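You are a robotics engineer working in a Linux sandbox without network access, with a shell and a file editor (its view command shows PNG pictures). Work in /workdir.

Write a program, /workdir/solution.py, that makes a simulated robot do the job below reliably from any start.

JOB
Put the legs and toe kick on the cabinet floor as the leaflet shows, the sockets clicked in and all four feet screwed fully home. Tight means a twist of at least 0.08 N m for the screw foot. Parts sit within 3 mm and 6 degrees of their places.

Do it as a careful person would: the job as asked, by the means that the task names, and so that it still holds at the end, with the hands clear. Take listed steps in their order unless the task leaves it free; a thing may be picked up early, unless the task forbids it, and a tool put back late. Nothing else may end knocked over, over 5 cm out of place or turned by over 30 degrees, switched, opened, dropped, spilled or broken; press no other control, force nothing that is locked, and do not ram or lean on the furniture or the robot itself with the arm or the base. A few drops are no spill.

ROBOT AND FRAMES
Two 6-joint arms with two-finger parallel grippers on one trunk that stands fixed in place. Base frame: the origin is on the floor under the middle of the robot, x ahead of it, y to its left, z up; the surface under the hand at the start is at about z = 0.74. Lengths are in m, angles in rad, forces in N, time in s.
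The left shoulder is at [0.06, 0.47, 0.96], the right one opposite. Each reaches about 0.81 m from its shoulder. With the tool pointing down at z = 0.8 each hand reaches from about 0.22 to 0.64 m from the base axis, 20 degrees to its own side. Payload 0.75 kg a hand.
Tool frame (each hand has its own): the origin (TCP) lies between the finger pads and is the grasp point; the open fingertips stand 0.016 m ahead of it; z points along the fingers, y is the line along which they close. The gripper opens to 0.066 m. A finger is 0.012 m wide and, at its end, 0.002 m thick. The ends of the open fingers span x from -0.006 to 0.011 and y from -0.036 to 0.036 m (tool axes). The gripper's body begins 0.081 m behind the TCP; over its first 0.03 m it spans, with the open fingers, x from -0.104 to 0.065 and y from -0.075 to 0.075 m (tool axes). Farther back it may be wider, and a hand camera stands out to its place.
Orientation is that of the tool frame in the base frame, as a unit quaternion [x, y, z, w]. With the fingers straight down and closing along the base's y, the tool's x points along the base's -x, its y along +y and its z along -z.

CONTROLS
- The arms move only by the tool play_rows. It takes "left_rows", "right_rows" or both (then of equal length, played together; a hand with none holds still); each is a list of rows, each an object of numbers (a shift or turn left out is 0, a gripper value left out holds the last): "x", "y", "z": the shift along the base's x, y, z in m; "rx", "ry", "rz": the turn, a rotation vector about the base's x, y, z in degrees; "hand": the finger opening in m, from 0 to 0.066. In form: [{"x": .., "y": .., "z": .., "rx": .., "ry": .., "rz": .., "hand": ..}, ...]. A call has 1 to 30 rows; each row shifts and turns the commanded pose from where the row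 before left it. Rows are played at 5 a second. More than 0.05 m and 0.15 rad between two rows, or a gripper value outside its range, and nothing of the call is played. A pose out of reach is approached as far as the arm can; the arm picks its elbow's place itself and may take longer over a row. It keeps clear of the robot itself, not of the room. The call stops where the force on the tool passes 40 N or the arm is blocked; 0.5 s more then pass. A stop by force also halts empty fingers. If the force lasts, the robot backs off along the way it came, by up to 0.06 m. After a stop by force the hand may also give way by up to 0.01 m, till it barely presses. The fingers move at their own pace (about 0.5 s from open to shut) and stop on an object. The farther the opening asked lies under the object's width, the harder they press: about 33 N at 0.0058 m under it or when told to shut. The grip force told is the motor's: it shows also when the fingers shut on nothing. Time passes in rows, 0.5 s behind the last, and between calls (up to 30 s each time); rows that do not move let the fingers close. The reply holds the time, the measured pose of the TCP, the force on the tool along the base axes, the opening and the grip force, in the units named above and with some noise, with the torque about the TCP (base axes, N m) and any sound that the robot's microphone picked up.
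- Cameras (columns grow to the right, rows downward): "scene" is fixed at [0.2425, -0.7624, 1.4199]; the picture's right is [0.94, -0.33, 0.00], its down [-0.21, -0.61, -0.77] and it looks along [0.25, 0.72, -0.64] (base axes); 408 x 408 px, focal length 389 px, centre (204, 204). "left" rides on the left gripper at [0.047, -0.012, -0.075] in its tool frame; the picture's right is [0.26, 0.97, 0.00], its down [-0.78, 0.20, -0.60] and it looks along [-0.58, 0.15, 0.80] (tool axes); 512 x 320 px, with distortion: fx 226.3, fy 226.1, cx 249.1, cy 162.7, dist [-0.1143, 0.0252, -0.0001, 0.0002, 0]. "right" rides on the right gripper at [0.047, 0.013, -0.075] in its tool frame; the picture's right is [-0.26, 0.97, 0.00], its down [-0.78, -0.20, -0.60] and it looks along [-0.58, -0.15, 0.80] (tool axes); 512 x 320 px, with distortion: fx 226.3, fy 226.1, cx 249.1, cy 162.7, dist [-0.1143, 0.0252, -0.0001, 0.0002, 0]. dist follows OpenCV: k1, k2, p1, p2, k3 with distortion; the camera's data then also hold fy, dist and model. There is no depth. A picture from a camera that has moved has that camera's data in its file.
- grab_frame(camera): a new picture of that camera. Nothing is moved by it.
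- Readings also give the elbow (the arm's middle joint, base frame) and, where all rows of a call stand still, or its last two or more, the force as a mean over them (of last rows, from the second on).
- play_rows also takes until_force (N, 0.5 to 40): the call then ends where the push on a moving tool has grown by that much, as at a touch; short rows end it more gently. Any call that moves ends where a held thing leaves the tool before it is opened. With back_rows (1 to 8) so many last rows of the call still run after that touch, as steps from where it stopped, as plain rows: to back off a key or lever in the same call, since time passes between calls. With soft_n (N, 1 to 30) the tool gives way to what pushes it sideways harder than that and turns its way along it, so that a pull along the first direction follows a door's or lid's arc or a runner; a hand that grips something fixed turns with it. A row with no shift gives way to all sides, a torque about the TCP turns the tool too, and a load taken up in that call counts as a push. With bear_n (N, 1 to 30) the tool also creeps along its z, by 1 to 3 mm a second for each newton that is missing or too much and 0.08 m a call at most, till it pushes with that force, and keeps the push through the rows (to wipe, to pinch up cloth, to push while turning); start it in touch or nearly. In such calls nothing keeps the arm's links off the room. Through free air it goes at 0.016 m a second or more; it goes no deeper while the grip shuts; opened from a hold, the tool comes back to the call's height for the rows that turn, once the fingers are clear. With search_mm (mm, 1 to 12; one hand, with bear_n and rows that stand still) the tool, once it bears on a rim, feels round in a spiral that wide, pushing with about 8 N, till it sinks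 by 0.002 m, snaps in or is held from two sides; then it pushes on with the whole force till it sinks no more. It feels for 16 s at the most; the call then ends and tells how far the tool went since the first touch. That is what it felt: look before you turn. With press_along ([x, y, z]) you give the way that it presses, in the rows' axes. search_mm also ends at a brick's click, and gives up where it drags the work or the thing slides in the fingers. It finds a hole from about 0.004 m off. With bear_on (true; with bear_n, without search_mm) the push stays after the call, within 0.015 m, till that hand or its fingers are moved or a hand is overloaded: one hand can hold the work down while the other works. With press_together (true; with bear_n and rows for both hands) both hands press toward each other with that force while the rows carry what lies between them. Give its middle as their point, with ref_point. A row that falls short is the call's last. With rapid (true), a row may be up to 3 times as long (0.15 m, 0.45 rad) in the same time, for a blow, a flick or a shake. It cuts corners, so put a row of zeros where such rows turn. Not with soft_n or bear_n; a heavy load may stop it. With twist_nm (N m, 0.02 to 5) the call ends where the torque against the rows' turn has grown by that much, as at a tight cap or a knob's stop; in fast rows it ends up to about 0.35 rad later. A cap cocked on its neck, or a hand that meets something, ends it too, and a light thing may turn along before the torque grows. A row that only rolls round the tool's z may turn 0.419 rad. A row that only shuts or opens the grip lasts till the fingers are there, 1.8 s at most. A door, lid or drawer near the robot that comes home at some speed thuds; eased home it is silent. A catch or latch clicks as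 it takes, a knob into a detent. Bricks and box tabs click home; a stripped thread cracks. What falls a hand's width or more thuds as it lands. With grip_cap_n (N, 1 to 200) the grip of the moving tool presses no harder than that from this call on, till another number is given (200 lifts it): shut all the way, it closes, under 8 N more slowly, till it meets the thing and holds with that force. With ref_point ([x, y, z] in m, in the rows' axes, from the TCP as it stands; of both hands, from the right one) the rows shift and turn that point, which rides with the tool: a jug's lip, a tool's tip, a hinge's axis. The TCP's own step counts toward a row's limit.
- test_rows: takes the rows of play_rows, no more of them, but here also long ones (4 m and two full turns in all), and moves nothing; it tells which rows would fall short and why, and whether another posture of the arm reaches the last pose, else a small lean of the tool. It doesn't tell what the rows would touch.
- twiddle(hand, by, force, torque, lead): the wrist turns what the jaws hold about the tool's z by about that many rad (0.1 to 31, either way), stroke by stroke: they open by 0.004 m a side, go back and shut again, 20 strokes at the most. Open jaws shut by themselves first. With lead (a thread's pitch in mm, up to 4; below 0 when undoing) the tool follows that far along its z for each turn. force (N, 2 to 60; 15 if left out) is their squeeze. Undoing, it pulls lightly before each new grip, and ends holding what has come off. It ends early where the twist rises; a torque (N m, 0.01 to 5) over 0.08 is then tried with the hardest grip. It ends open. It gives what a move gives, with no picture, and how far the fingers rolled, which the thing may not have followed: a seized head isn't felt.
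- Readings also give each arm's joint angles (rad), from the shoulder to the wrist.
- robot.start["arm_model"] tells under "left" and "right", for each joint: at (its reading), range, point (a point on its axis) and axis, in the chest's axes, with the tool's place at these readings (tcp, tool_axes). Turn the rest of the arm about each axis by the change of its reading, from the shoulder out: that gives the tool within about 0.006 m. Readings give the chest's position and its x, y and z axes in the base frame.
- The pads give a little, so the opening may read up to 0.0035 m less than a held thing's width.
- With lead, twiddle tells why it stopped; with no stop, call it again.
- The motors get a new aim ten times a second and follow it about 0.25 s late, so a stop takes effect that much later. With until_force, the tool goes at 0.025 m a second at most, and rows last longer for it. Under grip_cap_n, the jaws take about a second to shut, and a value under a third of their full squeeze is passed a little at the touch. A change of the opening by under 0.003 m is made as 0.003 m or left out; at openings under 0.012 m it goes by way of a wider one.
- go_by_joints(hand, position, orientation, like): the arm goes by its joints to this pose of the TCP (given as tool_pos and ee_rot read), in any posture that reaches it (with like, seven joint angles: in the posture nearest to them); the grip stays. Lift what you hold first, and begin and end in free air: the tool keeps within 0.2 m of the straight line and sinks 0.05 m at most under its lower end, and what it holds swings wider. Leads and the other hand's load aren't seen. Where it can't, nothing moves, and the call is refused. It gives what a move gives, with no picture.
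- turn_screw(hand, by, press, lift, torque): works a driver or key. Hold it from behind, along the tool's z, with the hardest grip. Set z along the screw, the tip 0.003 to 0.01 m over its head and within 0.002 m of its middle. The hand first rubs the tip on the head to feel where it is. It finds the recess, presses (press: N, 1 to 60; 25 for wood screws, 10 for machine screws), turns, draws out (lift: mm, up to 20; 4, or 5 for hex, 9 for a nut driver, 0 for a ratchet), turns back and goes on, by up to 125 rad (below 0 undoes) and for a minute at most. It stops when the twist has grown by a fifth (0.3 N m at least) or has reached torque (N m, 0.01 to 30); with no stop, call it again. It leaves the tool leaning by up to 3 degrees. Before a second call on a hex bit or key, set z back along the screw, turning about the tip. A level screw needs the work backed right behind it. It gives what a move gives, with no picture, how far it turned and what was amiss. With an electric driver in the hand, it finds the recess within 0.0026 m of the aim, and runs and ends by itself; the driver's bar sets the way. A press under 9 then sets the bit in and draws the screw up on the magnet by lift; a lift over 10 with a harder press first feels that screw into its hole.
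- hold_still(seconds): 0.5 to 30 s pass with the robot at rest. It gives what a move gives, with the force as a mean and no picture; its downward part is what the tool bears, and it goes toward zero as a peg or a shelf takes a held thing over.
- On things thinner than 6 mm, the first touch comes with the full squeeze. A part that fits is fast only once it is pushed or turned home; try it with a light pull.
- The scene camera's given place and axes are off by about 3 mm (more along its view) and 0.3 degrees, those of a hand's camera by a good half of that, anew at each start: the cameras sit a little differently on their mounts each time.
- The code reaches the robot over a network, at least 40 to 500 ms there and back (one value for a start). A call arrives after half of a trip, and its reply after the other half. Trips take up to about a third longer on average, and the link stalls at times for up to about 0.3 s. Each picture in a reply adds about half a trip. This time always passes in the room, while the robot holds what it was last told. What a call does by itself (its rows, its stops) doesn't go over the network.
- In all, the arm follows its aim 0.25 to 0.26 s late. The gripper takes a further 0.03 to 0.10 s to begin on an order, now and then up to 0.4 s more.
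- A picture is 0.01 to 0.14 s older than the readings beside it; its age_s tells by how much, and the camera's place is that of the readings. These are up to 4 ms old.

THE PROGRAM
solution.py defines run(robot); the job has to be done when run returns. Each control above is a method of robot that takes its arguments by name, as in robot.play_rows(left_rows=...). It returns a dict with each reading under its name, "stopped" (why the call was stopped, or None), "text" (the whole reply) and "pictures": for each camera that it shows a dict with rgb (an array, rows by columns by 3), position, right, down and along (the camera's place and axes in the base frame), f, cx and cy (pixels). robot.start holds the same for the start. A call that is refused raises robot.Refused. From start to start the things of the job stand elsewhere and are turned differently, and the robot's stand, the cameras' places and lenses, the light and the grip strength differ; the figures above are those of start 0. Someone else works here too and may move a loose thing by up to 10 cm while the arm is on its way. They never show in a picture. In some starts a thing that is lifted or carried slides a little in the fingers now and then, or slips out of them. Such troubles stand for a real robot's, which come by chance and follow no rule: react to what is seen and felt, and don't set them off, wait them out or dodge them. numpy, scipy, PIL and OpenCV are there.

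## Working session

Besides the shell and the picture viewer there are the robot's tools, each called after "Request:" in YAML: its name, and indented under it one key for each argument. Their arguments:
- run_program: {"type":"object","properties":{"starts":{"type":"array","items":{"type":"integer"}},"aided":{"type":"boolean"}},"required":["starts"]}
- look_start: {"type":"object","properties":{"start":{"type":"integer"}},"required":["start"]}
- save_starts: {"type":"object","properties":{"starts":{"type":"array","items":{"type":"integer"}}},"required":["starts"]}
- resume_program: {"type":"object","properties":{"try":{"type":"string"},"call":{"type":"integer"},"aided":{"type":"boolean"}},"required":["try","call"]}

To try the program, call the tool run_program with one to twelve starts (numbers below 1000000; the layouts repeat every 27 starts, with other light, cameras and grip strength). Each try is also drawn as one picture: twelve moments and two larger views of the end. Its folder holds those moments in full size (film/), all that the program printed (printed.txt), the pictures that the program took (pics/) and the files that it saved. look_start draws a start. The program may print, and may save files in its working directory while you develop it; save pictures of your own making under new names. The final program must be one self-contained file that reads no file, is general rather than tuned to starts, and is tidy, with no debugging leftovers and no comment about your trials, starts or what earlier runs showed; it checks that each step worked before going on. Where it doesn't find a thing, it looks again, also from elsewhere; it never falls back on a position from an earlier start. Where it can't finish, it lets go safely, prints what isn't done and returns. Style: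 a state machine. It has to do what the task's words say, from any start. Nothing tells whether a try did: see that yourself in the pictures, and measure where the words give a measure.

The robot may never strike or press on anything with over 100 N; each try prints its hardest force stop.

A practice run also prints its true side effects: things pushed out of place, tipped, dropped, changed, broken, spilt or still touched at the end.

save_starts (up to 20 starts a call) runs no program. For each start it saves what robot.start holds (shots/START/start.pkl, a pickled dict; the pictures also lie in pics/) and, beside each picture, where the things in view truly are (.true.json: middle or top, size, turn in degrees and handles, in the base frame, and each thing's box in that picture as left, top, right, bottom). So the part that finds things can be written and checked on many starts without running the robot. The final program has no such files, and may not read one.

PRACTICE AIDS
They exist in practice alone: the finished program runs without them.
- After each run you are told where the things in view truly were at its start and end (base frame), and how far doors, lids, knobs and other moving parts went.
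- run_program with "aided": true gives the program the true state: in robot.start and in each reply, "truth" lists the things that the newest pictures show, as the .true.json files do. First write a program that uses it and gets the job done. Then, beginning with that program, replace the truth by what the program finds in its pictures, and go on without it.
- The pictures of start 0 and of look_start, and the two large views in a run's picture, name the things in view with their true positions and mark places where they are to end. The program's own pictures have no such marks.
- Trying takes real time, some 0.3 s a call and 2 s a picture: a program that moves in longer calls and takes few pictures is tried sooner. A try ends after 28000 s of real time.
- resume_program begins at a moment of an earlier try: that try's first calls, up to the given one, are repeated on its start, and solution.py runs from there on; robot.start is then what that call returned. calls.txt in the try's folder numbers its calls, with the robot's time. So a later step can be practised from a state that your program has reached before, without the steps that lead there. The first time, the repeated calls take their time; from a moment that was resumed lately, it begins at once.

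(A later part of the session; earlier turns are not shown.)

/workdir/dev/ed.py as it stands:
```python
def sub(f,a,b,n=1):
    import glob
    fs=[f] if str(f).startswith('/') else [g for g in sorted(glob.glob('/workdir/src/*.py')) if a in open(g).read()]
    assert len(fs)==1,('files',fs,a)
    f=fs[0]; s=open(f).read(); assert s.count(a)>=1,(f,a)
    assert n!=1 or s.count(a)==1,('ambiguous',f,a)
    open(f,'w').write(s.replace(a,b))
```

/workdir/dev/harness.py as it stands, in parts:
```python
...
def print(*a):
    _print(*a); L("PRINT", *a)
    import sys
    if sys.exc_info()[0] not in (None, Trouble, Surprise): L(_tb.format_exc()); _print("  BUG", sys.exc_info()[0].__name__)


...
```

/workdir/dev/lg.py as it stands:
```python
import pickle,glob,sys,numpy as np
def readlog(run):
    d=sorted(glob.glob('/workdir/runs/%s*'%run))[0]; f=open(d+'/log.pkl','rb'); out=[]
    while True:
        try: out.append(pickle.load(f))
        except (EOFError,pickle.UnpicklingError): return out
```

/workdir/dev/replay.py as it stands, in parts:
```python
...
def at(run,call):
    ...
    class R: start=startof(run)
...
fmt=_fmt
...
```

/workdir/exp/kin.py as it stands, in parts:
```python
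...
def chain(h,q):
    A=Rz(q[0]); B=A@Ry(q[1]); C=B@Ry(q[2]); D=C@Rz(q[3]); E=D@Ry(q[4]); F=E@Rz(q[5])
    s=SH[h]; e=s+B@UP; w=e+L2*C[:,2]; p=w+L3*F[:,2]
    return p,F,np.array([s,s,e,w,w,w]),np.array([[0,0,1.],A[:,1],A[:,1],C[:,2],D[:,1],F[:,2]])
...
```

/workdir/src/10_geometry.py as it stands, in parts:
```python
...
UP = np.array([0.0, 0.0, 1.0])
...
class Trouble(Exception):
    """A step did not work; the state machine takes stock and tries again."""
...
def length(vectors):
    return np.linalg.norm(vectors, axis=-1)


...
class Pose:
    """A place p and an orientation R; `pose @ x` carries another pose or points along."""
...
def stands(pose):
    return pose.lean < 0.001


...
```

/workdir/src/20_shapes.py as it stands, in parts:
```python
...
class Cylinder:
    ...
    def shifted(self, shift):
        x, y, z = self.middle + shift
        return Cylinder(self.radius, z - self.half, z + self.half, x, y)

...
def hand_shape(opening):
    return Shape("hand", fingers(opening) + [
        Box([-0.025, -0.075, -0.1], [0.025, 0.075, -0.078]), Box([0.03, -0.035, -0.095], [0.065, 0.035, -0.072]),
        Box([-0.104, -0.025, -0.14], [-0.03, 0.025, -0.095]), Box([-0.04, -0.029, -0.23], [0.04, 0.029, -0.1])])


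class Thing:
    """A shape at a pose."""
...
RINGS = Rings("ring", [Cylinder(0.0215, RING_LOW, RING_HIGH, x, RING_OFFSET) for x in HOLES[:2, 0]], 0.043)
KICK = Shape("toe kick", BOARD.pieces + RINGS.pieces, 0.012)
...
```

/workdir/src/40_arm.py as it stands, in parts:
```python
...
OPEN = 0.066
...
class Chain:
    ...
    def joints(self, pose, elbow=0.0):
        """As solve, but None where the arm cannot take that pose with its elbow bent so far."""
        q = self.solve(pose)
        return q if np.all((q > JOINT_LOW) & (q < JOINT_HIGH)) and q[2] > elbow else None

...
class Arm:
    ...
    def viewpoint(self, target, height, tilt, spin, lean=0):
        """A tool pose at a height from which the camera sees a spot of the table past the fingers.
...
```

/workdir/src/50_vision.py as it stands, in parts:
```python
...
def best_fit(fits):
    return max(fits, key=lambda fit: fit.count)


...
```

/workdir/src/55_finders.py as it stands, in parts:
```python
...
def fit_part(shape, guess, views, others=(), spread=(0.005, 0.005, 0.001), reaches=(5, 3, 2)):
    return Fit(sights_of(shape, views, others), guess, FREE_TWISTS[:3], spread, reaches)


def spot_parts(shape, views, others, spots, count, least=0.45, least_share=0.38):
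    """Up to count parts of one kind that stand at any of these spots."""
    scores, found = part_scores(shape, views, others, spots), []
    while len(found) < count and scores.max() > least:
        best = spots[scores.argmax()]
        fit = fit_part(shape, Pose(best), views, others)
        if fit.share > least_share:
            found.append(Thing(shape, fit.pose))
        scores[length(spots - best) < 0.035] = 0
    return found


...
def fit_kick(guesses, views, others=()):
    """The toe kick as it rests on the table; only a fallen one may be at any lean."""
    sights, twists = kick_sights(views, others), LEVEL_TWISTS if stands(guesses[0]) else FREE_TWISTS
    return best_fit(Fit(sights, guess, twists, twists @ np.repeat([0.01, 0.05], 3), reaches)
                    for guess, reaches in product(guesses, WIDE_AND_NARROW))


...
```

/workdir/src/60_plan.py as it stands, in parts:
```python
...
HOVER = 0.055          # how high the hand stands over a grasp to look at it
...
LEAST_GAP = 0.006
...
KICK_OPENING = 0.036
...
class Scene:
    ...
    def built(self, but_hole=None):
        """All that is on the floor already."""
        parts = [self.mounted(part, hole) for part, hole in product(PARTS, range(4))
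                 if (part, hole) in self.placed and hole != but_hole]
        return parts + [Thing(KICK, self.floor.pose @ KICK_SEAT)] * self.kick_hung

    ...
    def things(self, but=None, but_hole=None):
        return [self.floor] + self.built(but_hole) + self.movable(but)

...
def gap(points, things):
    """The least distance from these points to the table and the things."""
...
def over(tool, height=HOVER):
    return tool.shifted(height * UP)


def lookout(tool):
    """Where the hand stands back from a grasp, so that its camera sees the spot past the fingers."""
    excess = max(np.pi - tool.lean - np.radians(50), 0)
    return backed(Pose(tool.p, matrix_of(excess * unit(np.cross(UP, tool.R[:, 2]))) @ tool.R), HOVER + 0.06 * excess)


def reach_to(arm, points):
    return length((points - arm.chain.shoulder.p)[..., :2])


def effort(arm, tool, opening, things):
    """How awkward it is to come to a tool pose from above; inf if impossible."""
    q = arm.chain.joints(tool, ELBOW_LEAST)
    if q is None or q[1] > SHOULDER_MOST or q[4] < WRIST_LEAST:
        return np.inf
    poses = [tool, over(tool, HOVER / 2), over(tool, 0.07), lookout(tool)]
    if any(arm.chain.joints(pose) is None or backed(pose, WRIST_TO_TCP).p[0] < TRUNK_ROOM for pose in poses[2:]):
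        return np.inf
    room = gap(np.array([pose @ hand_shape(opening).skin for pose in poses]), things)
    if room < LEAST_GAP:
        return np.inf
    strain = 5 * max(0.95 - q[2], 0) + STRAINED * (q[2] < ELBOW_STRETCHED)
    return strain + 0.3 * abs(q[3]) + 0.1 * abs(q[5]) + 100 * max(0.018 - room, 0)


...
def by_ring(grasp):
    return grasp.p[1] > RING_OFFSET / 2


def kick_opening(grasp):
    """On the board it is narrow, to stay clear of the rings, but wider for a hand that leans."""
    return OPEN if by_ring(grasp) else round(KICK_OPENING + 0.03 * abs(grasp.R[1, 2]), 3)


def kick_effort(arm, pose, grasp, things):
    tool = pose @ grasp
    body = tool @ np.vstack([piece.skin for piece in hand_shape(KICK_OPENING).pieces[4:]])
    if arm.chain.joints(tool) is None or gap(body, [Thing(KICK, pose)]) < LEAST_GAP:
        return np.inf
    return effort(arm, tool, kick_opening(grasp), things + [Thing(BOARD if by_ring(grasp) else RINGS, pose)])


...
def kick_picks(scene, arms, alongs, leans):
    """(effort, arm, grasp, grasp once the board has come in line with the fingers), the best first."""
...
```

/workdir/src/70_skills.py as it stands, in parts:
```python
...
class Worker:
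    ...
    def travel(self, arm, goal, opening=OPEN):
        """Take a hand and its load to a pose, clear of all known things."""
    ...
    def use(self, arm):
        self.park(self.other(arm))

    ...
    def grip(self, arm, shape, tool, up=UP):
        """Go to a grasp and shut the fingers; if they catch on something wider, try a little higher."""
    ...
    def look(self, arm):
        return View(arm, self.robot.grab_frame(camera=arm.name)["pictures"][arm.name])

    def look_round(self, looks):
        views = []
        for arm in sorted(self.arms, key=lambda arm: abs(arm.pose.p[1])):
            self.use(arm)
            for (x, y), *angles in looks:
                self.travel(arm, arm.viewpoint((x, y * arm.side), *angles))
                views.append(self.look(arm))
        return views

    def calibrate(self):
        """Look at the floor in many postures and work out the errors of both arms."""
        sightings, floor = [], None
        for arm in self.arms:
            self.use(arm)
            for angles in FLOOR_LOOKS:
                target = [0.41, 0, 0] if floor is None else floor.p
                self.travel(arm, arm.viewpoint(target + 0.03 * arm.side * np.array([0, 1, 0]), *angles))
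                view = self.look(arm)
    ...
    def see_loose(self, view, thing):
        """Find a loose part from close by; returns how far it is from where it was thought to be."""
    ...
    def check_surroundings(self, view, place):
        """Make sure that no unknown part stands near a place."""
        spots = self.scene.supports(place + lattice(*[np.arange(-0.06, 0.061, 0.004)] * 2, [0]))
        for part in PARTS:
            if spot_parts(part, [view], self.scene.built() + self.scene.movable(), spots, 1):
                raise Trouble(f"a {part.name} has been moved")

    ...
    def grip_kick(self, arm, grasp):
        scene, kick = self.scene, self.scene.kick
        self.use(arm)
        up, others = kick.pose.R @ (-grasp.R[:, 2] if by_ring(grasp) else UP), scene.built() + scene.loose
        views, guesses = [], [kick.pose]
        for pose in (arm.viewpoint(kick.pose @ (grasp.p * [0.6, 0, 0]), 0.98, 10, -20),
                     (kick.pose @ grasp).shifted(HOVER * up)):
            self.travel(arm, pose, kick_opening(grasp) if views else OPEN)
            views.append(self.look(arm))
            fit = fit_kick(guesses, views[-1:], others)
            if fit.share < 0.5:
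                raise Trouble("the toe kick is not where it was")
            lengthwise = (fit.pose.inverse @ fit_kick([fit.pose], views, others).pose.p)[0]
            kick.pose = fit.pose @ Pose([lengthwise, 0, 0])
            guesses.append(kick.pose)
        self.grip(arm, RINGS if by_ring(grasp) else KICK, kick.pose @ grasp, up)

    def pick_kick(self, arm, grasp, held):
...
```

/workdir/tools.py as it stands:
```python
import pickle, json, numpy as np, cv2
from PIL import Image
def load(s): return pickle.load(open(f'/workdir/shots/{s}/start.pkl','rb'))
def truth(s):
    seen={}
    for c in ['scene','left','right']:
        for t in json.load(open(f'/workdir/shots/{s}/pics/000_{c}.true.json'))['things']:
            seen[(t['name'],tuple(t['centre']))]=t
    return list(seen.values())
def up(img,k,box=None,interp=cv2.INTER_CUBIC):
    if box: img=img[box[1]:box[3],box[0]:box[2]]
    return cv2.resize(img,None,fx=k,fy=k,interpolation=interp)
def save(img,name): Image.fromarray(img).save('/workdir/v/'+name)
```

```bash
cd /workdir && cat src/40_arm.py
```

```text
# ---------------------------------------------------------------- arms

UPPER_ARM, ELBOW_SET = np.hypot(0.05955, 0.3), np.arctan2(0.05955, 0.3)
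FOREARM, WRIST_TO_TCP = 0.3, 0.1997
JOINT_LOW = np.array([-2.9, -1.2, 0.42, -2.9, -1.7, -2.95])
JOINT_HIGH = np.array([2.9, 1.24, 2.9, 2.9, 2.1, 2.95])
SHOULDER_MOST, WRIST_LEAST = 1.21, 0.11
# The straighter the elbow, the larger is the force that the joints' friction reads as.
ELBOW_LEAST, ELBOW_STRETCHED, ELBOW_ON_THE_WAY = 0.58, 0.8, 0.84
STIFFNESS = np.array([32, 200, 170, 7.8, 28, 7.8])
RELUCTANCE = np.array([0.05, 0.1, 0.04, 0.03, 0.03, 0.01])
QUIVER = 0.001 * UP    # a row that shifts this little makes the arm take up small turns in full
OPEN = 0.066
# How far the true arm may differ from its readings: joint zeros, bending under its own weight,
# link lengths, lean and place of the shoulder, place and aim of the camera.
ERROR_SPREAD = np.repeat([0.02, 0.05, 0.02, 0.01, 0.003, 0.006, 0.006, 0.002, 0.005], [3, 3, 2, 2, 2, 2, 3, 3, 3])


def weight_on(q):
    """Measures of the gravity torque on the second to fifth joint."""
    upper, fore = q[1] + ELBOW_SET, q[1] + q[2]
    hand = np.cos(q[4]) * np.sin(fore) + np.sin(q[4]) * np.cos(q[3]) * np.cos(fore)
    elbow = 1.27 * FOREARM * np.sin(fore) + 0.054 * hand
    return np.array([2.05 * UPPER_ARM * np.sin(upper) + elbow, elbow,
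                     -np.sin(q[3]) * np.sin(q[4]) * np.sin(fore),
                     np.cos(q[4]) * np.cos(q[3]) * np.sin(fore) + np.sin(q[4]) * np.cos(fore)])


def sag(q):
    """How far the joints hang beyond their aim."""
    return np.array([0, 0.005 + 0.026 * weight_on(q)[0], 0.006, 0, 0, 0])


def stiction(q):
    """How far the aim must lead a joint before it moves."""
    return np.array([0.003, 0.008 + 0.014 * weight_on(q)[0], 0.006, 0.003, 0.003, 0.004])


class Chain:
    """Kinematics of one arm, from its joint readings to its tool, with a set of errors."""

    def __init__(self, side, errors=0 * ERROR_SPREAD):
        self.errors = errors
        self.shoulder = Pose(errors[14:17] + [0.06, 0.47 * side, 0.96], matrix_of([*errors[12:14], 0]))
        self.upper, self.fore = UPPER_ARM + errors[10], FOREARM + errors[11]

    def bend(self, q):
        return self.errors[:6] + np.r_[0, self.errors[6:10] * (weight_on(q) - [0.6, 0.35, 0, 0]), 0]

    def pose(self, q):
        q = q + self.bend(q)
        upper, fore = (rot_z(q[0]) @ rot_y(q[1] + angle) for angle in (ELBOW_SET, q[2]))
        hand = fore @ rot_z(q[3]) @ rot_y(q[4]) @ rot_z(q[5])
        return self.shoulder @ Pose((self.upper * upper + self.fore * fore + WRIST_TO_TCP * hand)[:, 2], hand)

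    def wrist(self, q):
        return self.pose(q) @ [0, 0, -WRIST_TO_TCP]

    def solve(self, pose):
        """Joint readings for a tool pose, elbow up; a stretched arm if it is too far."""
        pose = self.shoulder.inverse @ pose
        wrist = pose @ [0, 0, -WRIST_TO_TCP]
        cosine = (wrist @ wrist - self.upper ** 2 - self.fore ** 2) / (2 * self.upper * self.fore)
        elbow = np.arccos(np.clip(cosine, -1, 1))
        upper = (np.arctan2(length(wrist[:2]), wrist[2])
                 - np.arctan2(self.fore * np.sin(elbow), self.upper + self.fore * np.cos(elbow)))
        swing = np.arctan2(wrist[1], wrist[0])
        hand = (rot_z(swing) @ rot_y(upper + elbow)).T @ pose.R
        q = np.array([swing, upper - ELBOW_SET, elbow + ELBOW_SET, np.arctan2(hand[1, 2], hand[0, 2]),
                      np.arccos(np.clip(hand[2, 2], -1, 1)), np.arctan2(hand[2, 1], -hand[2, 0])])
        return q - self.bend(q - self.bend(q))

    def joints(self, pose, elbow=0.0):
        """As solve, but None where the arm cannot take that pose with its elbow bent so far."""
        q = self.solve(pose)
        return q if np.all((q > JOINT_LOW) & (q < JOINT_HIGH)) and q[2] > elbow else None

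    def slopes(self, q, tip=Pose([0, 0, 0])):
        """How a frame on the tool shifts and turns with each joint."""
        here = self.pose(q) @ tip
        return np.array([here.way_to(self.pose(q + 1e-4 * d) @ tip) / 1e-4 for d in np.eye(6)]).T


def camera_pose(picture):
    axes = np.array([picture["right"], picture["down"], picture["along"]], float).T
    return Pose(picture["position"], Rotation.from_matrix(axes).as_matrix())


class Arm:
    """One arm: its readings, and moves that allow for the sag and friction of its joints."""

    def __init__(self, robot, name):
        self.robot, self.name = robot, name
        self.side = 1 if name == "left" else -1
        self.ideal = self.chain = Chain(self.side)
        self.heard, self.mat = "", None
        self.carried = None  # a Thing whose pose is in the tool frame
        self.note(robot.start)
        self.mount = self.ideal.pose(self.q).inverse @ camera_pose(robot.start["pictures"][name])
        self.aim, self.lead = self.q - sag(self.q), np.zeros(6)
        self.adrift = True   # the commanded pose is not known exactly, as after a stop

    def note(self, reply):
        self.q = self.ideal.solve(Pose(reply[self.name + "_tool_pos"],
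                                       Rotation.from_quat(reply[self.name + "_ee_rot"]).as_matrix()))
        self.opening = reply[self.name + "_opening"]
        self.force = np.array(reply.get(self.name + "_mean force", reply[self.name + "_contact_force"]))
        self.heard += " ".join(line for line in reply["text"].split("\n") if "heard" in line)

    @property
    def pose(self):
        return self.chain.pose(self.q)

    @property
    def body(self):
        """Points on the hand and its load, in the tool frame."""
        if not self.carried:
            return hand_shape(OPEN).skin
        return np.vstack([hand_shape(round(self.opening, 3)).skin, self.carried.skin])

    def camera_on(self, chain):
        """The camera's pose in the tool frame."""
        return self.mount.nudged(chain.errors[17:])

    def stance(self, place, tilt=0.0):
        """Tool pose at a place, fingers down but tilted away from the shoulder."""
        away = place - self.chain.shoulder.p
        return Pose(place, rot_z(np.arctan2(away[1], away[0])) @ rot_y(-tilt) @ DOWN)

    def viewpoint(self, target, height, tilt, spin, lean=0):
        """A tool pose at a height from which the camera sees a spot of the table past the fingers.

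        The angles are in degrees and mirrored for the right arm; the tilt grows until the arm reaches.
        """
        target = np.array([*target[:2], TABLE])
        twist = rot_x(np.radians(lean * self.side)) @ rot_z(np.radians(-spin * self.side))
        for angle in np.radians(np.arange(tilt, 70, 5)):
            R = self.stance(target, angle).R @ twist
            eye, sight = R @ self.mount.p, R @ self.mount.R @ [0, -0.3, 1]
            pose = Pose(target - eye - sight * (TABLE - height - eye[2]) / sight[2], R)
            if self.chain.joints(pose, ELBOW_ON_THE_WAY) is not None:
                return pose
        return None

    def engage(self):
        """Command a known pose, which all later rows count from."""
        self.aim, self.lead, self.adrift = self.q - sag(self.q), np.zeros(6), False
        pose = self.ideal.pose(self.aim)
        self.note(self.robot.go_by_joints(hand=self.name, position=pose.p.tolist(),
                                          orientation=Rotation.from_matrix(pose.R).as_quat().tolist()))

    def play(self, aims, hand=None, rest=0, **options):
        """Command these joint aims one after another; returns why that was stopped, if it was."""
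        steps, last = [], self.aim
        for aim in aims:
            way = self.ideal.pose(last).way_to(self.ideal.pose(aim))
            turn = 0.13 if abs(aim - last)[:5].any() else 0.3
            count = 1 + int(max(length(way[:3]) / 0.04, length(way[3:]) / turn, abs(aim - last).max() / turn))
            steps += list(np.linspace(last, aim, count + 1)[1:])
            last = aim
        if rest:
            steps += [self.ideal.solve(self.ideal.pose(last).shifted(QUIVER))] + [last] * rest
        for first in range(0, len(steps), 30):
            rows = []
            for aim in steps[first:first + 30]:
                way = self.ideal.pose(self.aim).way_to(self.ideal.pose(aim))
                rows.append(dict(zip(("x", "y", "z", "rx", "ry", "rz"), np.r_[way[:3], np.degrees(way[3:])].tolist())))
                lead = self.lead + aim + sag(aim) - self.aim - sag(self.aim)
                self.aim, self.lead = aim, np.clip(lead, -stiction(aim), stiction(aim))
            if hand is not None:
                rows[0]["hand"] = float(hand)
            reply = self.robot.play_rows(**{self.name + "_rows": rows}, **options)
            self.note(reply)
            if reply["stopped"]:
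                self.aim, self.lead, self.adrift = self.q.copy(), np.zeros(6), True
            if self.carried and self.opening < self.carried.shape.grip_width - 0.006:
                lost, self.carried = self.carried, None
                raise Trouble(f"the {lost.shape.name} slipped out of the {self.name} hand")
            if reply["stopped"]:
                return reply["stopped"]
        return None

    def stairs(self, path):
        """The path as (joints, heading), with shoulder and elbow taking turns where the arm is stretched.

        There their friction reads as a force that stops the arm, unless both bear the same way:
        up (heading -1) or down (1). Small changes of the elbow, which hardly shift the tool, are left out.
        """
        def with_arm(q, shoulder, elbow):
            moved = np.r_[q[0], shoulder, elbow, q[3:]]
            return self.chain.solve(self.chain.pose(q).shifted(self.chain.wrist(moved) - self.chain.wrist(q)))

        steps = [(self.q, 0)]
        for q in path:
            last = steps[-1][0]
            if min(last[2], q[2]) > ELBOW_STRETCHED - 0.02:
                steps.append((q, 0))
                continue
            if abs(q - last)[2] < 0.03:
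                q = with_arm(q, q[1] + (q - last)[2] / 2, last[2])
            marks = np.linspace(last, q, 2 + int(abs(q - last)[2] / 0.08))
            for before, after in zip(marks, marks[1:]):
                corner = with_arm(after, *np.minimum(before, after)[1:3])
                for heading, start, end in ((-1, before, corner), (1, corner, after)):
                    if (way := abs(end - start)[1:3].max()) > 0.0015:
                        steps += [steps[-1]] + [(start, heading)] * 2 if steps[-1][1] != heading else []
                        steps += [(step, heading) for step in np.linspace(start, end, 2 + int(way / 0.025))[1:]]
            steps.append((q, steps[-1][1]))
        return steps[1:]

    def follow(self, path, **options):
        """Bring the joints themselves along a path, by aims that lead them."""
        aims, last, aim, lead = [], self.q, self.aim, self.lead
        for q, heading in self.stairs(path):
            moves = abs(q - last) > 0.0015
            needed = np.where(moves, np.sign(q - last) * stiction(q), lead)
            if heading:
                needed[1:3] = heading * np.where(moves, stiction(q), np.maximum(heading * lead, 0.6 * stiction(q)))[1:3]
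            aim = aim + (q - last) * moves + 0.85 * (needed - lead) - (sag(q) - sag(last))
            aims.append(aim)
            last, lead = np.where(moves, q, last), needed
        stopped = self.play(aims, **options)
        if not stopped:
            self.lead = lead
        return stopped

    def line(self, start, goal, step=0.02):
        """Joint path for a straight way of the tool, or None if part of it is out of reach."""
        way = start.way_to(goal)
        count = 1 + int(max(length(way[:3]) / step, length(way[3:]) / 0.12))
        path = [self.chain.joints(start.nudged(way * (i + 1) / count)) for i in range(count)]
        return None if any(q is None for q in path) else path

    def move(self, goal, step=0.02, **options):
        path = self.line(self.pose, goal, step)
        if path is None:
            raise Trouble(f"the {self.name} arm does not reach a pose")
        return self.follow(path, **options)

    def settle(self, goal, tip=(0, 0, 0), within=0.0012, tries=4):
        """Correct until a tip on the tool is where the goal puts it; returns the miss.

        The joints do not take small steps well, so a slight lean is accepted to spare them.
        """
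        tip = Pose(tip)
        weights = np.array([1, 1, 0.4] + [0.04 + 0.4 * length(tip.p[:2])] * 3)
        for left in range(tries, -1, -1):
            miss = weights * (self.pose @ tip).way_to(goal @ tip)
            if length(miss) < within or not left:
                return length(miss)
            if length(miss) > 0.02:
                self.move(goal, step=0.012, rest=1)
                continue
            slopes = weights[:, None] * self.chain.slopes(self.q, tip)
            step = np.linalg.solve(slopes.T @ slopes + np.diag(RELUCTANCE ** 2), slopes.T @ miss)
            self.follow([self.q + step], rest=1)

    def lower(self, goal, tip, stride=0.005):
        """Steer a tip straight down, step by step, until it is held up; returns the height that is left."""
        def height():
            return (self.pose @ tip - goal @ tip)[2]

        while (before := height()) > 0.0015:
            step = min(stride, before + 0.001)
            R = self.pose.nudged(0.3 * self.pose.way_to(goal)).R
            if self.move(Pose(goal @ tip + (before - step) * UP - R @ tip, R), step=0.003, rest=1):
                break
            if before - height() < 0.25 * step:
                break
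        return height()

    def set_fingers(self, opening):
        self.play([], hand=opening, rest=3)

    def press(self, force):
        """Press straight down with about this force, from where the tool is; 0 eases off."""
        give = -self.chain.slopes(self.q)[2] / STIFFNESS
        lead = np.sign(give * force) * stiction(self.q) * (abs(give) > 2e-4)
        return self.play([self.q - sag(self.q) + give * force + lead], rest=2)

    def roll(self, angle):
        """Turn the last joint alone to this reading."""
        return self.play([np.r_[self.aim[:5], angle]])

    def turn_pressing(self, force, rolls, twist):
        """Push along the fingers while the last joint goes through these readings, or until it meets a twist."""
        return self.press(0.7 * force) or self.play([self.aim] * 3 + [np.r_[self.aim[:5], roll] for roll in rolls],
                                                    bear_n=force, twist_nm=twist)
```

```bash
cd /workdir && for s in 94 98 100; do echo "== $s"; awk '/forced drop/{f=1} f' runs/065_start$s/log.txt | awk '/> pick_kick/{g=1} g' | head -22 | cut -c1-200; done; grep -n "DROP" -A12 dev/harness.py | head -40
```

```text
== 94
> pick_kick L <[-45.    0.   69.9] y-5.9 l50.2> <[-45.    0.   69.9] y-5.9 l50.2> #455
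  =fit_kick#459 <[506.3 360.1 739.9] y-91.2 l46.0> share 1.00 n 212
  =fit_kick#459 <[506.1 360.1 740. ] y-91.2 l46.5> share 1.00 n 212
  #464 t1073 l 30  p [576.8 406.7 855.5] F [-1.1  0.3  2.9] M [ -7.  15. -15.] o38.2  left hand out of reach, approached as far as the arm can: row 6 (row 6: joint 2 at its end (1 is at the shoulder);
  =fit_kick#466 <[510.1 357.9 749.7] y-91.3 l47.8> share 0.80 n 131
  =fit_kick#466 <[504.1 359.4 742.7] y-90.7 l48.4> share 0.86 n 269
  > approach L <[562.9 402.  797.4] y-52.8 l60.9> [642.1  -9.  766.6] #466
PRINT KICK: the left arm does not reach a pose
STEP RECOVER call 466 t1076 cpu45
> take_stock #470
  > read_scene [12] #501
    =ring_rise#501 nan
    =ring_rise#501 nan
      =fit_kick#501 <[546.4 358.6 740. ] y89.2 l0.0> share 0.24 n 454
      =fit_kick#501 <[546.6 358.1 740. ] y-91.1 l0.0> share 0.24 n 460
      =fit_kick#501 <[505.2 358.6 743.3] y-90.8 l39.9> share 0.93 n 1458
      =fit_kick#501 <[505.2 358.6 743.3] y-90.8 l39.9> share 0.93 n 1457
      =fit_kick#501 <[505.  358.7 743.3] y89.2 l40.2> share 0.75 n 1404
      =fit_kick#501 <[505.1 358.7 743.2] y89.2 l40.2> share 0.75 n 1406
    =spot_kick#501 <[505.2 358.6 743.3] y-90.8 l39.9>
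    =fit_part#501 <[292.3 -59.2 761.7] y0.0 l0.0> share 0.44 n 147
    =fit_part#501 <[452.4 140.5 761.4] y0.0 l0.0> share 0.55 n 299
== 98
> pick_kick R <[ 0.   0.  61.8] y-0.0 l40.0> <[ 0.  0. 70.] y-0.0 l0.0> #425
  =fit_kick#429 <[ 583.3 -297.1  740.7] y-76.6 l45.9> share 0.97 n 198
  =fit_kick#429 <[ 583.2 -297.1  740.7] y-76.7 l46.3> share 0.97 n 198
  =fit_kick#435 <[ 580.8 -294.7  741.7] y-76.8 l41.0> share 0.88 n 129
  =fit_kick#435 <[ 581.5 -295.3  743.3] y-76.9 l40.3> share 0.90 n 312
  > approach R <[ 620.5 -286.5  788.4] y-76.8 l1.0> [626.8 142.8 766. ] #435
PRINT KICK: the right arm does not reach a pose
STEP RECOVER call 435 t1025 cpu33
> take_stock #439
  > read_scene [12] #472
    =ring_rise#472 nan
    =ring_rise#472 nan
      =fit_kick#472 <[ 619.5 -290.   740. ] y103.5 l0.0> share 0.16 n 314
      =fit_kick#472 <[ 622.5 -289.8  740. ] y-75.8 l0.0> share 0.21 n 388
      =fit_kick#472 <[ 581.8 -296.1  743.5] y-76.9 l40.1> share 0.91 n 1474
      =fit_kick#472 <[ 581.8 -296.1  743.5] y-76.9 l40.1> share 0.91 n 1474
      =fit_kick#472 <[ 581.7 -296.   743.5] y103.1 l40.2> share 0.72 n 1454
      =fit_kick#472 <[ 581.7 -296.   743.5] y103.1 l40.2> share 0.72 n 1456
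    =spot_kick#472 <[ 581.8 -296.1  743.5] y-76.9 l40.1>
    =fit_part#472 <[329.4 110.8 762.5] y0.0 l0.0> share 0.45 n 143
    =fit_part#472 <[ 349.4 -108.2  762.4] y0.0 l0.0> share 0.47 n 200
    =fit_part#472 <[459.1 122.9 762.3] y0.0 l0.0> share 0.59 n 296
== 100
> pick_kick R <[ 0.   0.  61.8] y180.0 l40.0> <[ 0.  0. 70.] y180.0 l0.0> #395
  =fit_kick#399 <[ 537.7 -222.2  753. ] y-57.5 l43.7> share 0.93 n 154
  =fit_kick#399 <[ 537.8 -222.3  753. ] y-57.5 l43.9> share 0.93 n 154
  =fit_kick#406 <[ 533.8 -224.8  751.7] y-57.6 l42.8> share 0.89 n 164
  =fit_kick#406 <[ 533.8 -220.9  756.1] y-58.1 l42.4> share 0.83 n 287
  > approach R <[ 568.7 -201.6  797.3] y122.4 l4.3> [598.8 318.  735. ] #406
PRINT KICK: the right arm does not reach a pose
STEP RECOVER call 406 t940 cpu35
> take_stock #410
  > read_scene [12] #443
    =ring_rise#443 nan
    =ring_rise#443 nan
      =fit_kick#443 <[ 577.  -200.9  740. ] y116.9 l0.0> share 0.23 n 411
      =fit_kick#443 <[ 583.9 -197.5  740. ] y-63.7 l0.0> share 0.22 n 404
      =fit_kick#443 <[ 536.8 -221.4  752.7] y-57.9 l42.6> share 0.85 n 1260
      =fit_kick#443 <[ 536.8 -221.4  752.7] y-57.9 l42.6> share 0.85 n 1259
      =fit_kick#443 <[ 536.7 -221.4  752.9] y122.1 l42.8> share 0.67 n 1221
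      =fit_kick#443 <[ 536.7 -221.4  752.9] y122.1 l42.8> share 0.67 n 1218
    =spot_kick#443 <[ 536.8 -221.4  752.7] y-57.9 l42.6>
    =fit_part#443 <[297.2  95.4 760.2] y0.0 l0.0> share 0.34 n 94
    =fit_part#443 <[426.6  98.6 761.3] y0.0 l0.0> share 0.58 n 319
    =fit_part#443 <[ 432.2 -120.8  761.6] y0.0 l0.0> share 0.59 n 367
31:            if DROP and name == "play_rows":
32-                arm = s.job.arms["right_rows" in k]; rows = k[arm.name + "_rows"]
33-                if "left" not in s.__dict__:
34:                    s.left = int(np.random.default_rng(int(s.start["pictures"]["scene"]["rgb"].sum()) + s.n // 1000).integers(*DROP))
35-                if arm.carried and arm.carried.shape is KICK and s.left >= 0:
36-                    if s.left < len(rows):
37-                        rows = rows[:s.left + 2] + [{}] * 3; rows[s.left] = dict(rows[s.left], hand=0.03); rows[-2] = dict(hand=0.0)
38-                        k = {arm.name + "_rows": rows}; drop = True; L("PRINT forced drop")
39-                        s.left = -1
40-                    else: s.left -= len(rows)
41-            try:
42-                rep = getattr(s.r, name)(**k)
43-                if drop: rep = dict(rep, stopped="dropped", **{arm.name + "_opening": 0.0})
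44-            except s.Refused as e:
45-                L("REFUSED", name, e); raise
46-            s.n += 1; s.clock = rep.get("clock", s.clock)
```

```bash
cd /workdir && for d in runs/*; do if grep -qs "slipped out" $d/printed.txt $d/log.txt && ! grep -qs "forced drop" $d/printed.txt $d/log.txt; then echo "== $d: $(grep -hs 'slipped out' $d/log.txt $d/printed.txt | head -1 | cut -c1-70)"; [ -f $d/log.txt ] && awk '/> (stand_kick|hang_kick|pick_kick)/{l=$0} /slipped out/{f=1; if(!p)print l; p=1} f&&/=spot_kick/{print; exit}' $d/log.txt | cut -c1-110; fi; done 2>/dev/null | tail -60
```

```text
== runs/033_start3: PRINT KICK: the toe kick slipped out of the left hand
> stand_kick L <[580. 360. 740.] y-90.0 l0.0> #410
    =spot_kick#446 <[586.5 364.5 740. ] y-90.1 l0.0>
== runs/042_start21: PRINT KICK: the toe kick slipped out of the left hand
> hang_kick L #333
    =spot_kick#365 None
== runs/042_start25: PRINT KICK: the toe kick slipped out of the right hand
> stand_kick R <[ 415. -360.  740.] y-90.0 l0.0> #460
    =spot_kick#494 <[ 592.9 -102.   740. ] y-89.9 l0.0>
== runs/056_start69: FEET: the foot slipped out of the right hand
== runs/056_start72: KICK: the toe kick slipped out of the left hand
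== runs/064_start78: PRINT KICK: the toe kick slipped out of the right hand
> hang_kick R #377
    =spot_kick#412 <[ 604.1 -275.1  740. ] y-88.9 l0.0>
== runs/064_start81: PRINT KICK: the toe kick slipped out of the right hand
> stand_kick R <[ 580. -300.  740.] y90.0 l0.0> #372
    =spot_kick#406 <[ 587.9 -295.9  740. ] y91.5 l0.0>
```

```bash
cd /workdir && for d in runs/*; do if grep -qs "forced drop" $d/log.txt; then echo "$(basename $d) $(awk '/> (stand_kick|hang_kick|pick_kick)/{l=$2} /forced drop/{f=1; if(!p)printf "%s ", l; p=1} f&&/=spot_kick/{print $2,$3,$4,$5,$6,$7; exit}' $d/log.txt | cut -c1-110)"; fi; done 2>/dev/null | tail -50; cat dev/ed.py; sed -n 175,232p src/20_shapes.py
```

```text
045_start28 stand_kick <[592.2 173.6 753.4] y-87.3 l42.2> 
046_start29 pick_kick <[ 644.6 -270.5 740. ] y-90.3
047_start38 stand_kick <[ 542.5 -325.2 740. ] y-60.6
048_start43 stand_kick <[ 569.7 -279.2 743.3] y-85.2 l30.1>
049_start44 stand_kick None     
050_start48 stand_kick <[ 616.5 -263. 740. ] y93.0
051_start51 pick_kick <[ 573.9 -304.4 743.1] y-82.9 l39.9>
052_start53 stand_kick <[ 651.7 -308.9 740. ] y83.9
065_start100 stand_kick <[ 536.5 -221.4 752.9] y-57.9 l42.7>
065_start101 stand_kick <[ 479.2 -330.9 743.2] y-91.2 l40.1>
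065_start90 stand_kick <[ 599.7 -120.5 766.9] y-98.2 l59.1>
065_start92 stand_kick <[ 542.6 -326.9 740. ] y-60.7
065_start93 stand_kick <[ 614.9 -327.5 743.3] y-89.6 l40.1>
065_start94 stand_kick <[505.4 358.6 743.4] y-90.8 l40.0> 
065_start95 stand_kick <[ 538.2 -357.5 742.5] y-88.0 l40.4>
065_start96 stand_kick <[ 645.7 -286.9 740. ] y-87.8
065_start97 stand_kick <[ 597.6 -172.1 740. ] y-89.7
065_start98 stand_kick <[ 582. -296. 743.5] y-76.9 l40.0>
065_start99 stand_kick <[660.7 183.1 743.7] y-106.8 l40.2> 
def sub(f,a,b,n=1):
    import glob
    fs=[f] if str(f).startswith('/') else [g for g in sorted(glob.glob('/workdir/src/*.py')) if a in open(g).read()]
    assert len(fs)==1,('files',fs,a)
    f=fs[0]; s=open(f).read(); assert s.count(a)>=1,(f,a)
    assert n!=1 or s.count(a)==1,('ambiguous',f,a)
    open(f,'w').write(s.replace(a,b))
    """The toe kick's board alone, told by all of its edges."""

    def outline(self, eye):
        edges = self.pieces[0].edges(eye, faces=(1, 2))
        free = ~RINGS.covers(eye, edges[0])
        return edges[0][free], across(eye, *edges)[free]


class Rings(Shape):
    """The toe kick's rings alone, as far as they are clear of the board."""

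    def outline(self, eye):
        points, normals = super().outline(eye)
        free = (points[:, 1] > 0.02) & ((eye[1] > 0) | ~BOARD.covers(eye, points + 0.001 * normals))
        return points[free], normals[free]


class Taper:
    """The hull between two sets of corners; it only serves as something that moves."""

    def __init__(self, first, second):
        self.skin = np.linspace(first, second, 7).reshape(-1, 3)


def fingers(opening):
    """Blade and knuckle of both fingers, in the tool frame."""
    def section(half_width, inner, outer, z, sign):
        return lattice([-half_width, 0, half_width], sign * (opening / 2 + np.array([inner, outer])), [z])

    return [Taper(section(*first, sign), section(*second, sign)) for sign in (-1, 1) for first, second in (
        ((0.0065, 0.0005, 0.0027, 0.0172), (0.021, 0.002, 0.021, -0.045)),
        ((0.027, 0.002, 0.024, -0.046), (0.027, 0.002, 0.024, -0.08)))]


@lru_cache
def hand_shape(opening):
    return Shape("hand", fingers(opening) + [
        Box([-0.025, -0.075, -0.1], [0.025, 0.075, -0.078]), Box([0.03, -0.035, -0.095], [0.065, 0.035, -0.072]),
        Box([-0.104, -0.025, -0.14], [-0.03, 0.025, -0.095]), Box([-0.04, -0.029, -0.23], [0.04, 0.029, -0.1])])


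class Thing:
    """A shape at a pose."""

    def __init__(self, shape, pose):
        self.shape, self.pose = shape, pose

    @property
    def skin(self):
        return self.pose @ self.shape.skin

    def distance(self, points):
        return self.shape.distance(self.pose.inverse @ points)


RING_OFFSET, RING_LOW, RING_HIGH = 0.0365, 0.044, 0.058

FLOOR = FloorShape()
```

```bash
cd /workdir && sed -n 1,45p src/10_geometry.py; grep -n "def stands" -A8 src/*.py; grep -n "_SH\|def snapshot\|def restore" -A6 dev/harness.py | head -50
```

```text
"""Fit four sockets, four legs, the toe kick and four screw feet to the cabinet floor.

The hand cameras find the things, and the floor's known outline serves to calibrate the arms.
A state machine (class Job) then works through the leaflet's steps and checks each of them.
Units are metres, radians and newtons; poses are in the base frame unless named otherwise.
"""
from contextlib import suppress
from enum import Enum, auto
from functools import lru_cache, partial
from itertools import islice, product

import cv2
import numpy as np
from scipy.optimize import least_squares
from scipy.spatial.transform import Rotation

TABLE = 0.74
UP = np.array([0.0, 0.0, 1.0])
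DOWN = np.diag([-1.0, 1.0, -1.0])
TURNS = np.radians(np.arange(0, 360, 15))


class Trouble(Exception):
    """A step did not work; the state machine takes stock and tries again."""


class Surprise(Exception):
    """A close look has changed what is known of the scene; the step is planned anew."""


# ---------------------------------------------------------------- poses

def rot_x(angle):
    c, s = np.cos(angle), np.sin(angle)
    return np.array([[1, 0, 0], [0, c, -s], [0, s, c]])


def rot_y(angle):
    c, s = np.cos(angle), np.sin(angle)
    return np.array([[c, 0, s], [0, 1, 0], [-s, 0, c]])


def rot_z(angle):
    c, s = np.cos(angle), np.sin(angle)
    return np.array([[c, -s, 0], [s, c, 0], [0, 0, 1]])
src/10_geometry.py:126:def stands(pose):
src/10_geometry.py-127-    return pose.lean < 0.001
src/10_geometry.py-128-
src/10_geometry.py-129-
src/10_geometry.py-130-def on_its_side(pose):
src/10_geometry.py-131-    return abs(pose.R[2, 2]) < 0.9
src/10_geometry.py-132-
src/10_geometry.py-133-
6:_SH = {"cabinet floor": FLOOR, "socket": SOCKET, "leg": LEG, "foot": FOOT, "toe kick": KICK}
7-_TN = {"socket": "leg socket", "leg": "cabinet leg", "foot": "screw foot", "toe kick": "toe kick", "cabinet floor": "cabinet floor"}
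8-_LOG = open("log.txt", "w")
9-_print = print
10-_depth = [0]
11-
12-
--
65:def _t(d): return None if d is None else Thing(_SH[d[0]], Pose(*d[1]))
66-
67-
68-def export(job):
69-    sc = job.scene
70-    return dict(state=job.state.name, table=sc.table and (sc.table.middle-sc.table.half,sc.table.middle+sc.table.half), origin=job.origin and [_P(p) for p in job.origin], floor=_T(sc.floor), kick=_T(sc.kick), rack=sc.rack and _P(sc.rack.pose), loose=[_T(t) for t in sc.loose],
71-                placed=[(p.name, h) for p, h in sc.placed], tight=set(sc.tight), hung=sc.kick_hung, down=sc.kick_down, turned=list(sc.turned),
--
75:def restore(job, d):
76-    sc = job.scene; sc.table = Box(*(d.get("table") or ([.25,-.6,0],[1,.6,2]))); job.origin = d.get("origin") and tuple(p and Pose(*p) for p in d["origin"])
77-    job.state = State[d["state"]]; sc.floor, sc.kick, sc.loose = _t(d["floor"]), _t(d["kick"]), [_t(t) for t in d["loose"]]
78-    sc.rack = d["rack"] and Thing(Shape("rack", [Box([0, -0.16, 0], [0.09, 0.16, 0.03])]), Pose(*d["rack"]))
79:    sc.placed = {(_SH[n], h) for n, h in d["placed"]}; sc.tight = set(d.get("tight", ())); sc.kick_hung = d["hung"]; sc.kick_down = d.get("down", d["hung"]); sc.turned = d.get("turned", [0.0] * 4)
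80-    for a, e in zip(job.arms, d["arms"]):
81-        a.chain = Chain(a.side, e["errors"]); a.mat, a.carried, a.q, a.opening, a.mount, a.aim, a.lead = e["mat"], _t(e["carried"]), e["q"], e["opening"], Pose(*e["mount"]), e["aim"], e["lead"]; a.adrift = e.get("adrift", True)
82-
83-
84-def _fmt(x):
85-    if isinstance(x, Arm): return x.name[0].upper()
```

```bash
cd /workdir && cat > /tmp/e.py <<'E'
exec(open('/workdir/dev/ed.py').read())
sub(0,"from contextlib import suppress","from contextlib import contextmanager, suppress")
sub(0,"""        self.carried = None  # a Thing whose pose is in the tool frame
""","""        self.carried = None  # a Thing whose pose is in the tool frame
        self.failed = []     # tool poses of grasps that came to nothing
""")
sub(0,'''    def camera_on(self, chain):''','''    @contextmanager
    def trying(self, tool):
        """Remember a grasp if it comes to nothing, so that another is chosen next time."""
        try:
            yield
        except Trouble:
            self.failed.append(tool)
            raise

    def camera_on(self, chain):''')
sub(0,"""    return strain + 0.3 * abs(q[3])""","""    again = sum(max(1 - length(way[3:]), 0) for way in map(tool.way_to, arm.failed) if length(way[:3]) < 0.02)
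    return strain + 2 * again + 0.3 * abs(q[3])""")
sub(0,"""        self.use(arm)
        for _ in range(3):
            self.travel(arm, lookout(thing.pose @ grasp))
            view = self.look(arm)
            if self.see_loose(view, thing) < 0.008:
                break
            if effort(arm, thing.pose @ grasp, OPEN, scene.things(but=thing)) == np.inf:
                raise Trouble(f"the {thing.shape.name} needs another grasp")
        self.check_surroundings(view, thing.pose.p)
        if (thing.pose @ grasp).R[2, 2] > -0.95:
            self.travel(arm, over(thing.pose @ grasp, 0.03))
        self.grip(arm, thing.shape, thing.pose @ grasp)
""","""        self.use(arm)
        with arm.trying(tool):
            for _ in range(3):
                self.travel(arm, lookout(thing.pose @ grasp))
                view = self.look(arm)
                if self.see_loose(view, thing) < 0.008:
                    break
                if effort(arm, thing.pose @ grasp, OPEN, scene.things(but=thing)) == np.inf:
                    raise Trouble(f"the {thing.shape.name} needs another grasp")
            self.check_surroundings(view, thing.pose.p)
            if (thing.pose @ grasp).R[2, 2] > -0.95:
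                self.travel(arm, over(thing.pose @ grasp, 0.03))
            self.grip(arm, thing.shape, thing.pose @ grasp)
""")
sub(0,"""        up, others = kick.pose.R @ (-grasp.R[:, 2] if by_ring(grasp) else UP), scene.built() + scene.loose
        views, guesses = [], [kick.pose]
        for pose in (arm.viewpoint(kick.pose @ (grasp.p * [0.6, 0, 0]), 0.98, 10, -20),
                     (kick.pose @ grasp).shifted(HOVER * up)):
            self.travel(arm, pose, kick_opening(grasp) if views else OPEN)
            views.append(self.look(arm))
            fit = fit_kick(guesses, views[-1:], others)
            if fit.share < 0.5:
                raise Trouble("the toe kick is not where it was")
            lengthwise = (fit.pose.inverse @ fit_kick([fit.pose], views, others).pose.p)[0]
            kick.pose = fit.pose @ Pose([lengthwise, 0, 0])
            guesses.append(kick.pose)
        self.grip(arm, RINGS if by_ring(grasp) else KICK, kick.pose @ grasp, up)
""","""        up, others = kick_upward(kick.pose, grasp), scene.built() + scene.loose
        views, guesses = [], [kick.pose]
        with arm.trying(kick.pose @ grasp):
            for pose in (arm.viewpoint(kick.pose @ (grasp.p * [0.6, 0, 0]), 0.98, 10, -20),
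                         (kick.pose @ grasp).shifted(HOVER * up)):
                self.travel(arm, pose, kick_opening(grasp) if views else OPEN)
                views.append(self.look(arm))
                fit = fit_kick(guesses, views[-1:], others)
                if fit.share < 0.5:
                    raise Trouble("the toe kick is not where it was")
                lengthwise = (fit.pose.inverse @ fit_kick([fit.pose], views, others).pose.p)[0]
                kick.pose = fit.pose @ Pose([lengthwise, 0, 0])
                guesses.append(kick.pose)
            self.grip(arm, RINGS if by_ring(grasp) else KICK, kick.pose @ grasp, up)
""")
sub(0,'''def kick_effort(arm, pose, grasp, things):
    tool = pose @ grasp
    body = tool @ np.vstack([piece.skin for piece in hand_shape(KICK_OPENING).pieces[4:]])
    if arm.chain.joints(tool) is None or gap(body, [Thing(KICK, pose)]) < LEAST_GAP:
        return np.inf
''','''def kick_upward(pose, grasp):
    """The side from which a hand comes to its grasp on the toe kick."""
    return UP if stands(pose) and not by_ring(grasp) else -(pose @ grasp).R[:, 2]


def kick_effort(arm, pose, grasp, things):
    tool = pose @ grasp
    if any(arm.chain.joints(tool.shifted(height * kick_upward(pose, grasp))) is None for height in (0, HOVER)):
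        return np.inf
    body = tool @ np.vstack([piece.skin for piece in hand_shape(KICK_OPENING).pieces[4:]])
    if gap(body, [Thing(KICK, pose)]) < LEAST_GAP:
        return np.inf
''')
sub(0,"""        fit = fit_part(shape, Pose(best), views, others)
""","""        fit = best_fit(fit_part(shape, Pose(best), views, others, reaches=(reach, 5, 3, 2)) for reach in (5, 9))
""")
E
python /tmp/e.py; awk 'length>120' src/*.py
cat > /tmp/a.py <<'E'
exec(open('/workdir/dev/replay.py').read())
import time
for run,call in (('065_start90',363),('065_start93',398),('065_start99',379),('065_start94',455),('065_start98',425),('065_start100',395)):
    job,_=at(run,call+1); sc=job.scene
    top=sc.kick.pose@np.array([[-.152,0,.082],[0,0,.082],[.152,0,.082]])
    print(run,fmt(sc.kick.pose),[np.round(reach_to(a,top)*1000) for a in job.arms])
    for leans,al in (((0,5,12,18,25,32,40),(0,.025,.045,.06)),((46,),(0,.025,.045,.06)),((52,),(0,.025,.045,.06)),((58,),(0,.025,.045,.06)),((0,18,32,40),(.147,)),((46,52),(.147,))):
        p=kick_picks(sc,job.arms,al,leans); print('  ',leans,al[-1],len(p),p and (round(p[0][0],1),fmt(p[0][2]),fmt(sc.kick.pose@p[0][2])))
E
python /tmp/a.py
```

```text
065_start90 <[ 599.7 -120.5  766.9] y-98.2 l59.1> [array([776., 856., 954.]), array([797., 696., 615.])]
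   (0, 5, 12, 18, 25, 32, 40) 0.06 0 []
   (46,) 0.06 0 []
   (52,) 0.06 1 (np.float64(23.3), '<[60.   0.  56.5] y-136.8 l66.7>', '<[ 639.1 -186.9  795.8] y73.4 l50.5>')
   (58,) 0.06 5 (np.float64(14.8), '<[60.   0.  53.5] y-134.7 l70.1>', '<[ 636.6 -186.5  794.3] y80.5 l50.2>')
   (0, 18, 32, 40) 0.147 0 []
   (46, 52) 0.147 14 (np.float64(12.1), '<[147.    0.   59.3] y51.2 l69.7>', '<[ 629.  -273.4  797. ] y-119.7 l61.0>')
065_start93 <[ 614.9 -327.5  743.3] y-89.6 l40.1> [array([ 888., 1005., 1130.]), array([677., 626., 610.])]
   (0, 5, 12, 18, 25, 32, 40) 0.06 0 []
   (46,) 0.06 50 (np.float64(19.3), '<[ 0.   0.  59.3] y14.7 l49.2>', '<[ 653.1 -327.4  788.7] y-87.4 l21.0>')
   (52,) 0.06 80 (np.float64(10.3), '<[ 0.   0.  56.5] y7.9 l52.7>', '<[ 651.3 -327.4  786.6] y-87.5 l15.6>')
   (58,) 0.06 93 (np.float64(12.5), '<[ 0.   0.  53.5] y-0.0 l58.0>', '<[ 649.4 -327.4  784.3] y-89.6 l17.9>')
   (0, 18, 32, 40) 0.147 0 []
   (46, 52) 0.147 32 (np.float64(10.8), '<[147.    0.   59.3] y-0.0 l46.0>', '<[ 654.2 -474.4  788.2] y-89.6 l5.9>')
065_start99 <[660.7 183.1 743.7] y-106.8 l40.2> [array([713., 718., 755.]), array([1048.,  913.,  783.])]
   (0, 5, 12, 18, 25, 32, 40) 0.06 0 []
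   (46,) 0.06 0 []
   (52,) 0.06 0 []
   (58,) 0.06 0 []
   (0, 18, 32, 40) 0.147 0 []
   (46, 52) 0.147 0 []
065_start94 <[505.4 358.6 743.4] y-90.8 l40.0> [array([501., 510., 561.]), array([1099.,  965.,  838.])]
   (0, 5, 12, 18, 25, 32, 40) 0.06 382 (np.float64(1.8), '<[ 0.   0.  68.3] y173.6 l26.7>', '<[549.2 358.  795.7] y97.0 l29.3>')
   (46,) 0.06 104 (np.float64(7.9), '<[ 0.   0.  59.3] y180.0 l46.0>', '<[543.5 358.  788.8] y89.2 l6.0>')
   (52,) 0.06 106 (np.float64(10.0), '<[ 0.   0.  56.5] y180.0 l52.0>', '<[541.7 358.1 786.7] y89.2 l12.0>')
   (58,) 0.06 104 (np.float64(12.5), '<[ 0.   0.  53.5] y180.0 l58.0>', '<[539.7 358.1 784.4] y89.2 l18.0>')
   (0, 18, 32, 40) 0.147 78 (np.float64(3.9), '<[-147.     0.    68.3] y-173.6 l26.7>', '<[551.1 505.  795.8] y81.5 l29.4>')
   (46, 52) 0.147 60 (np.float64(10.0), '<[147.    0.   59.3] y180.0 l46.0>', '<[541.5 211.1 788.7] y89.2 l6.0>')
065_start98 <[ 582.  -296.   743.5] y-76.9 l40.0> [array([ 813.,  949., 1089.]), array([632., 601., 607.])]
   (0, 5, 12, 18, 25, 32, 40) 0.06 62 (np.float64(17.5), '<[ 0.   0.  61.8] y-0.0 l40.0>', '<[ 620.8 -287.2  790.9] y-76.9 l0.2>')
   (46,) 0.06 96 (np.float64(8.1), '<[ 0.   0.  59.3] y-0.0 l46.0>', '<[ 619.2 -287.6  789. ] y-76.9 l6.0>')
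   (52,) 0.06 100 (np.float64(10.0), '<[ 0.   0.  56.5] y-0.0 l52.0>', '<[ 617.5 -287.9  786.8] y-76.9 l12.0>')
   (58,) 0.06 102 (np.float64(12.5), '<[ 0.   0.  53.5] y-0.0 l58.0>', '<[ 615.6 -288.4  784.5] y-76.9 l18.0>')
   (0, 18, 32, 40) 0.147 6 (np.float64(20.2), '<[147.    0.   61.8] y173.5 l41.0>', '<[ 654.1 -430.4  790.3] y103.1 l9.8>')
   (46, 52) 0.147 42 (np.float64(10.6), '<[147.    0.   59.3] y180.0 l46.0>', '<[ 652.6 -430.7  788.4] y103.1 l6.0>')
065_start100 <[ 536.5 -221.4  752.9] y-57.9 l42.7> [array([696., 846., 997.]), array([601., 594., 625.])]
   (0, 5, 12, 18, 25, 32, 40) 0.06 48 (np.float64(17.7), '<[ 0.   0.  61.8] y173.5 l41.0>', '<[ 573.6 -201.7  798.3] y122.5 l6.7>')
   (46,) 0.06 91 (np.float64(8.2), '<[ 0.   0.  59.3] y180.0 l46.0>', '<[ 572.1 -202.5  796.5] y122.1 l5.1>')
   (52,) 0.06 98 (np.float64(10.1), '<[ 0.   0.  56.5] y180.0 l52.0>', '<[ 570.4 -203.4  794.4] y122.1 l10.2>')
   (58,) 0.06 98 (np.float64(12.5), '<[ 0.   0.  53.5] y180.0 l58.0>', '<[ 568.6 -204.4  792.2] y122.1 l15.9>')
   (0, 18, 32, 40) 0.147 17 (np.float64(4.5), '<[-147.    0.   70.] y180.0 l60.0>', '<[500.6 -74.8 814. ] y169.3 l64.9>')
   (46, 52) 0.147 25 (np.float64(11.0), '<[147.    0.   59.3] y157.4 l53.0>', '<[ 649.9 -326.9  786.8] y120.1 l26.4>')
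```

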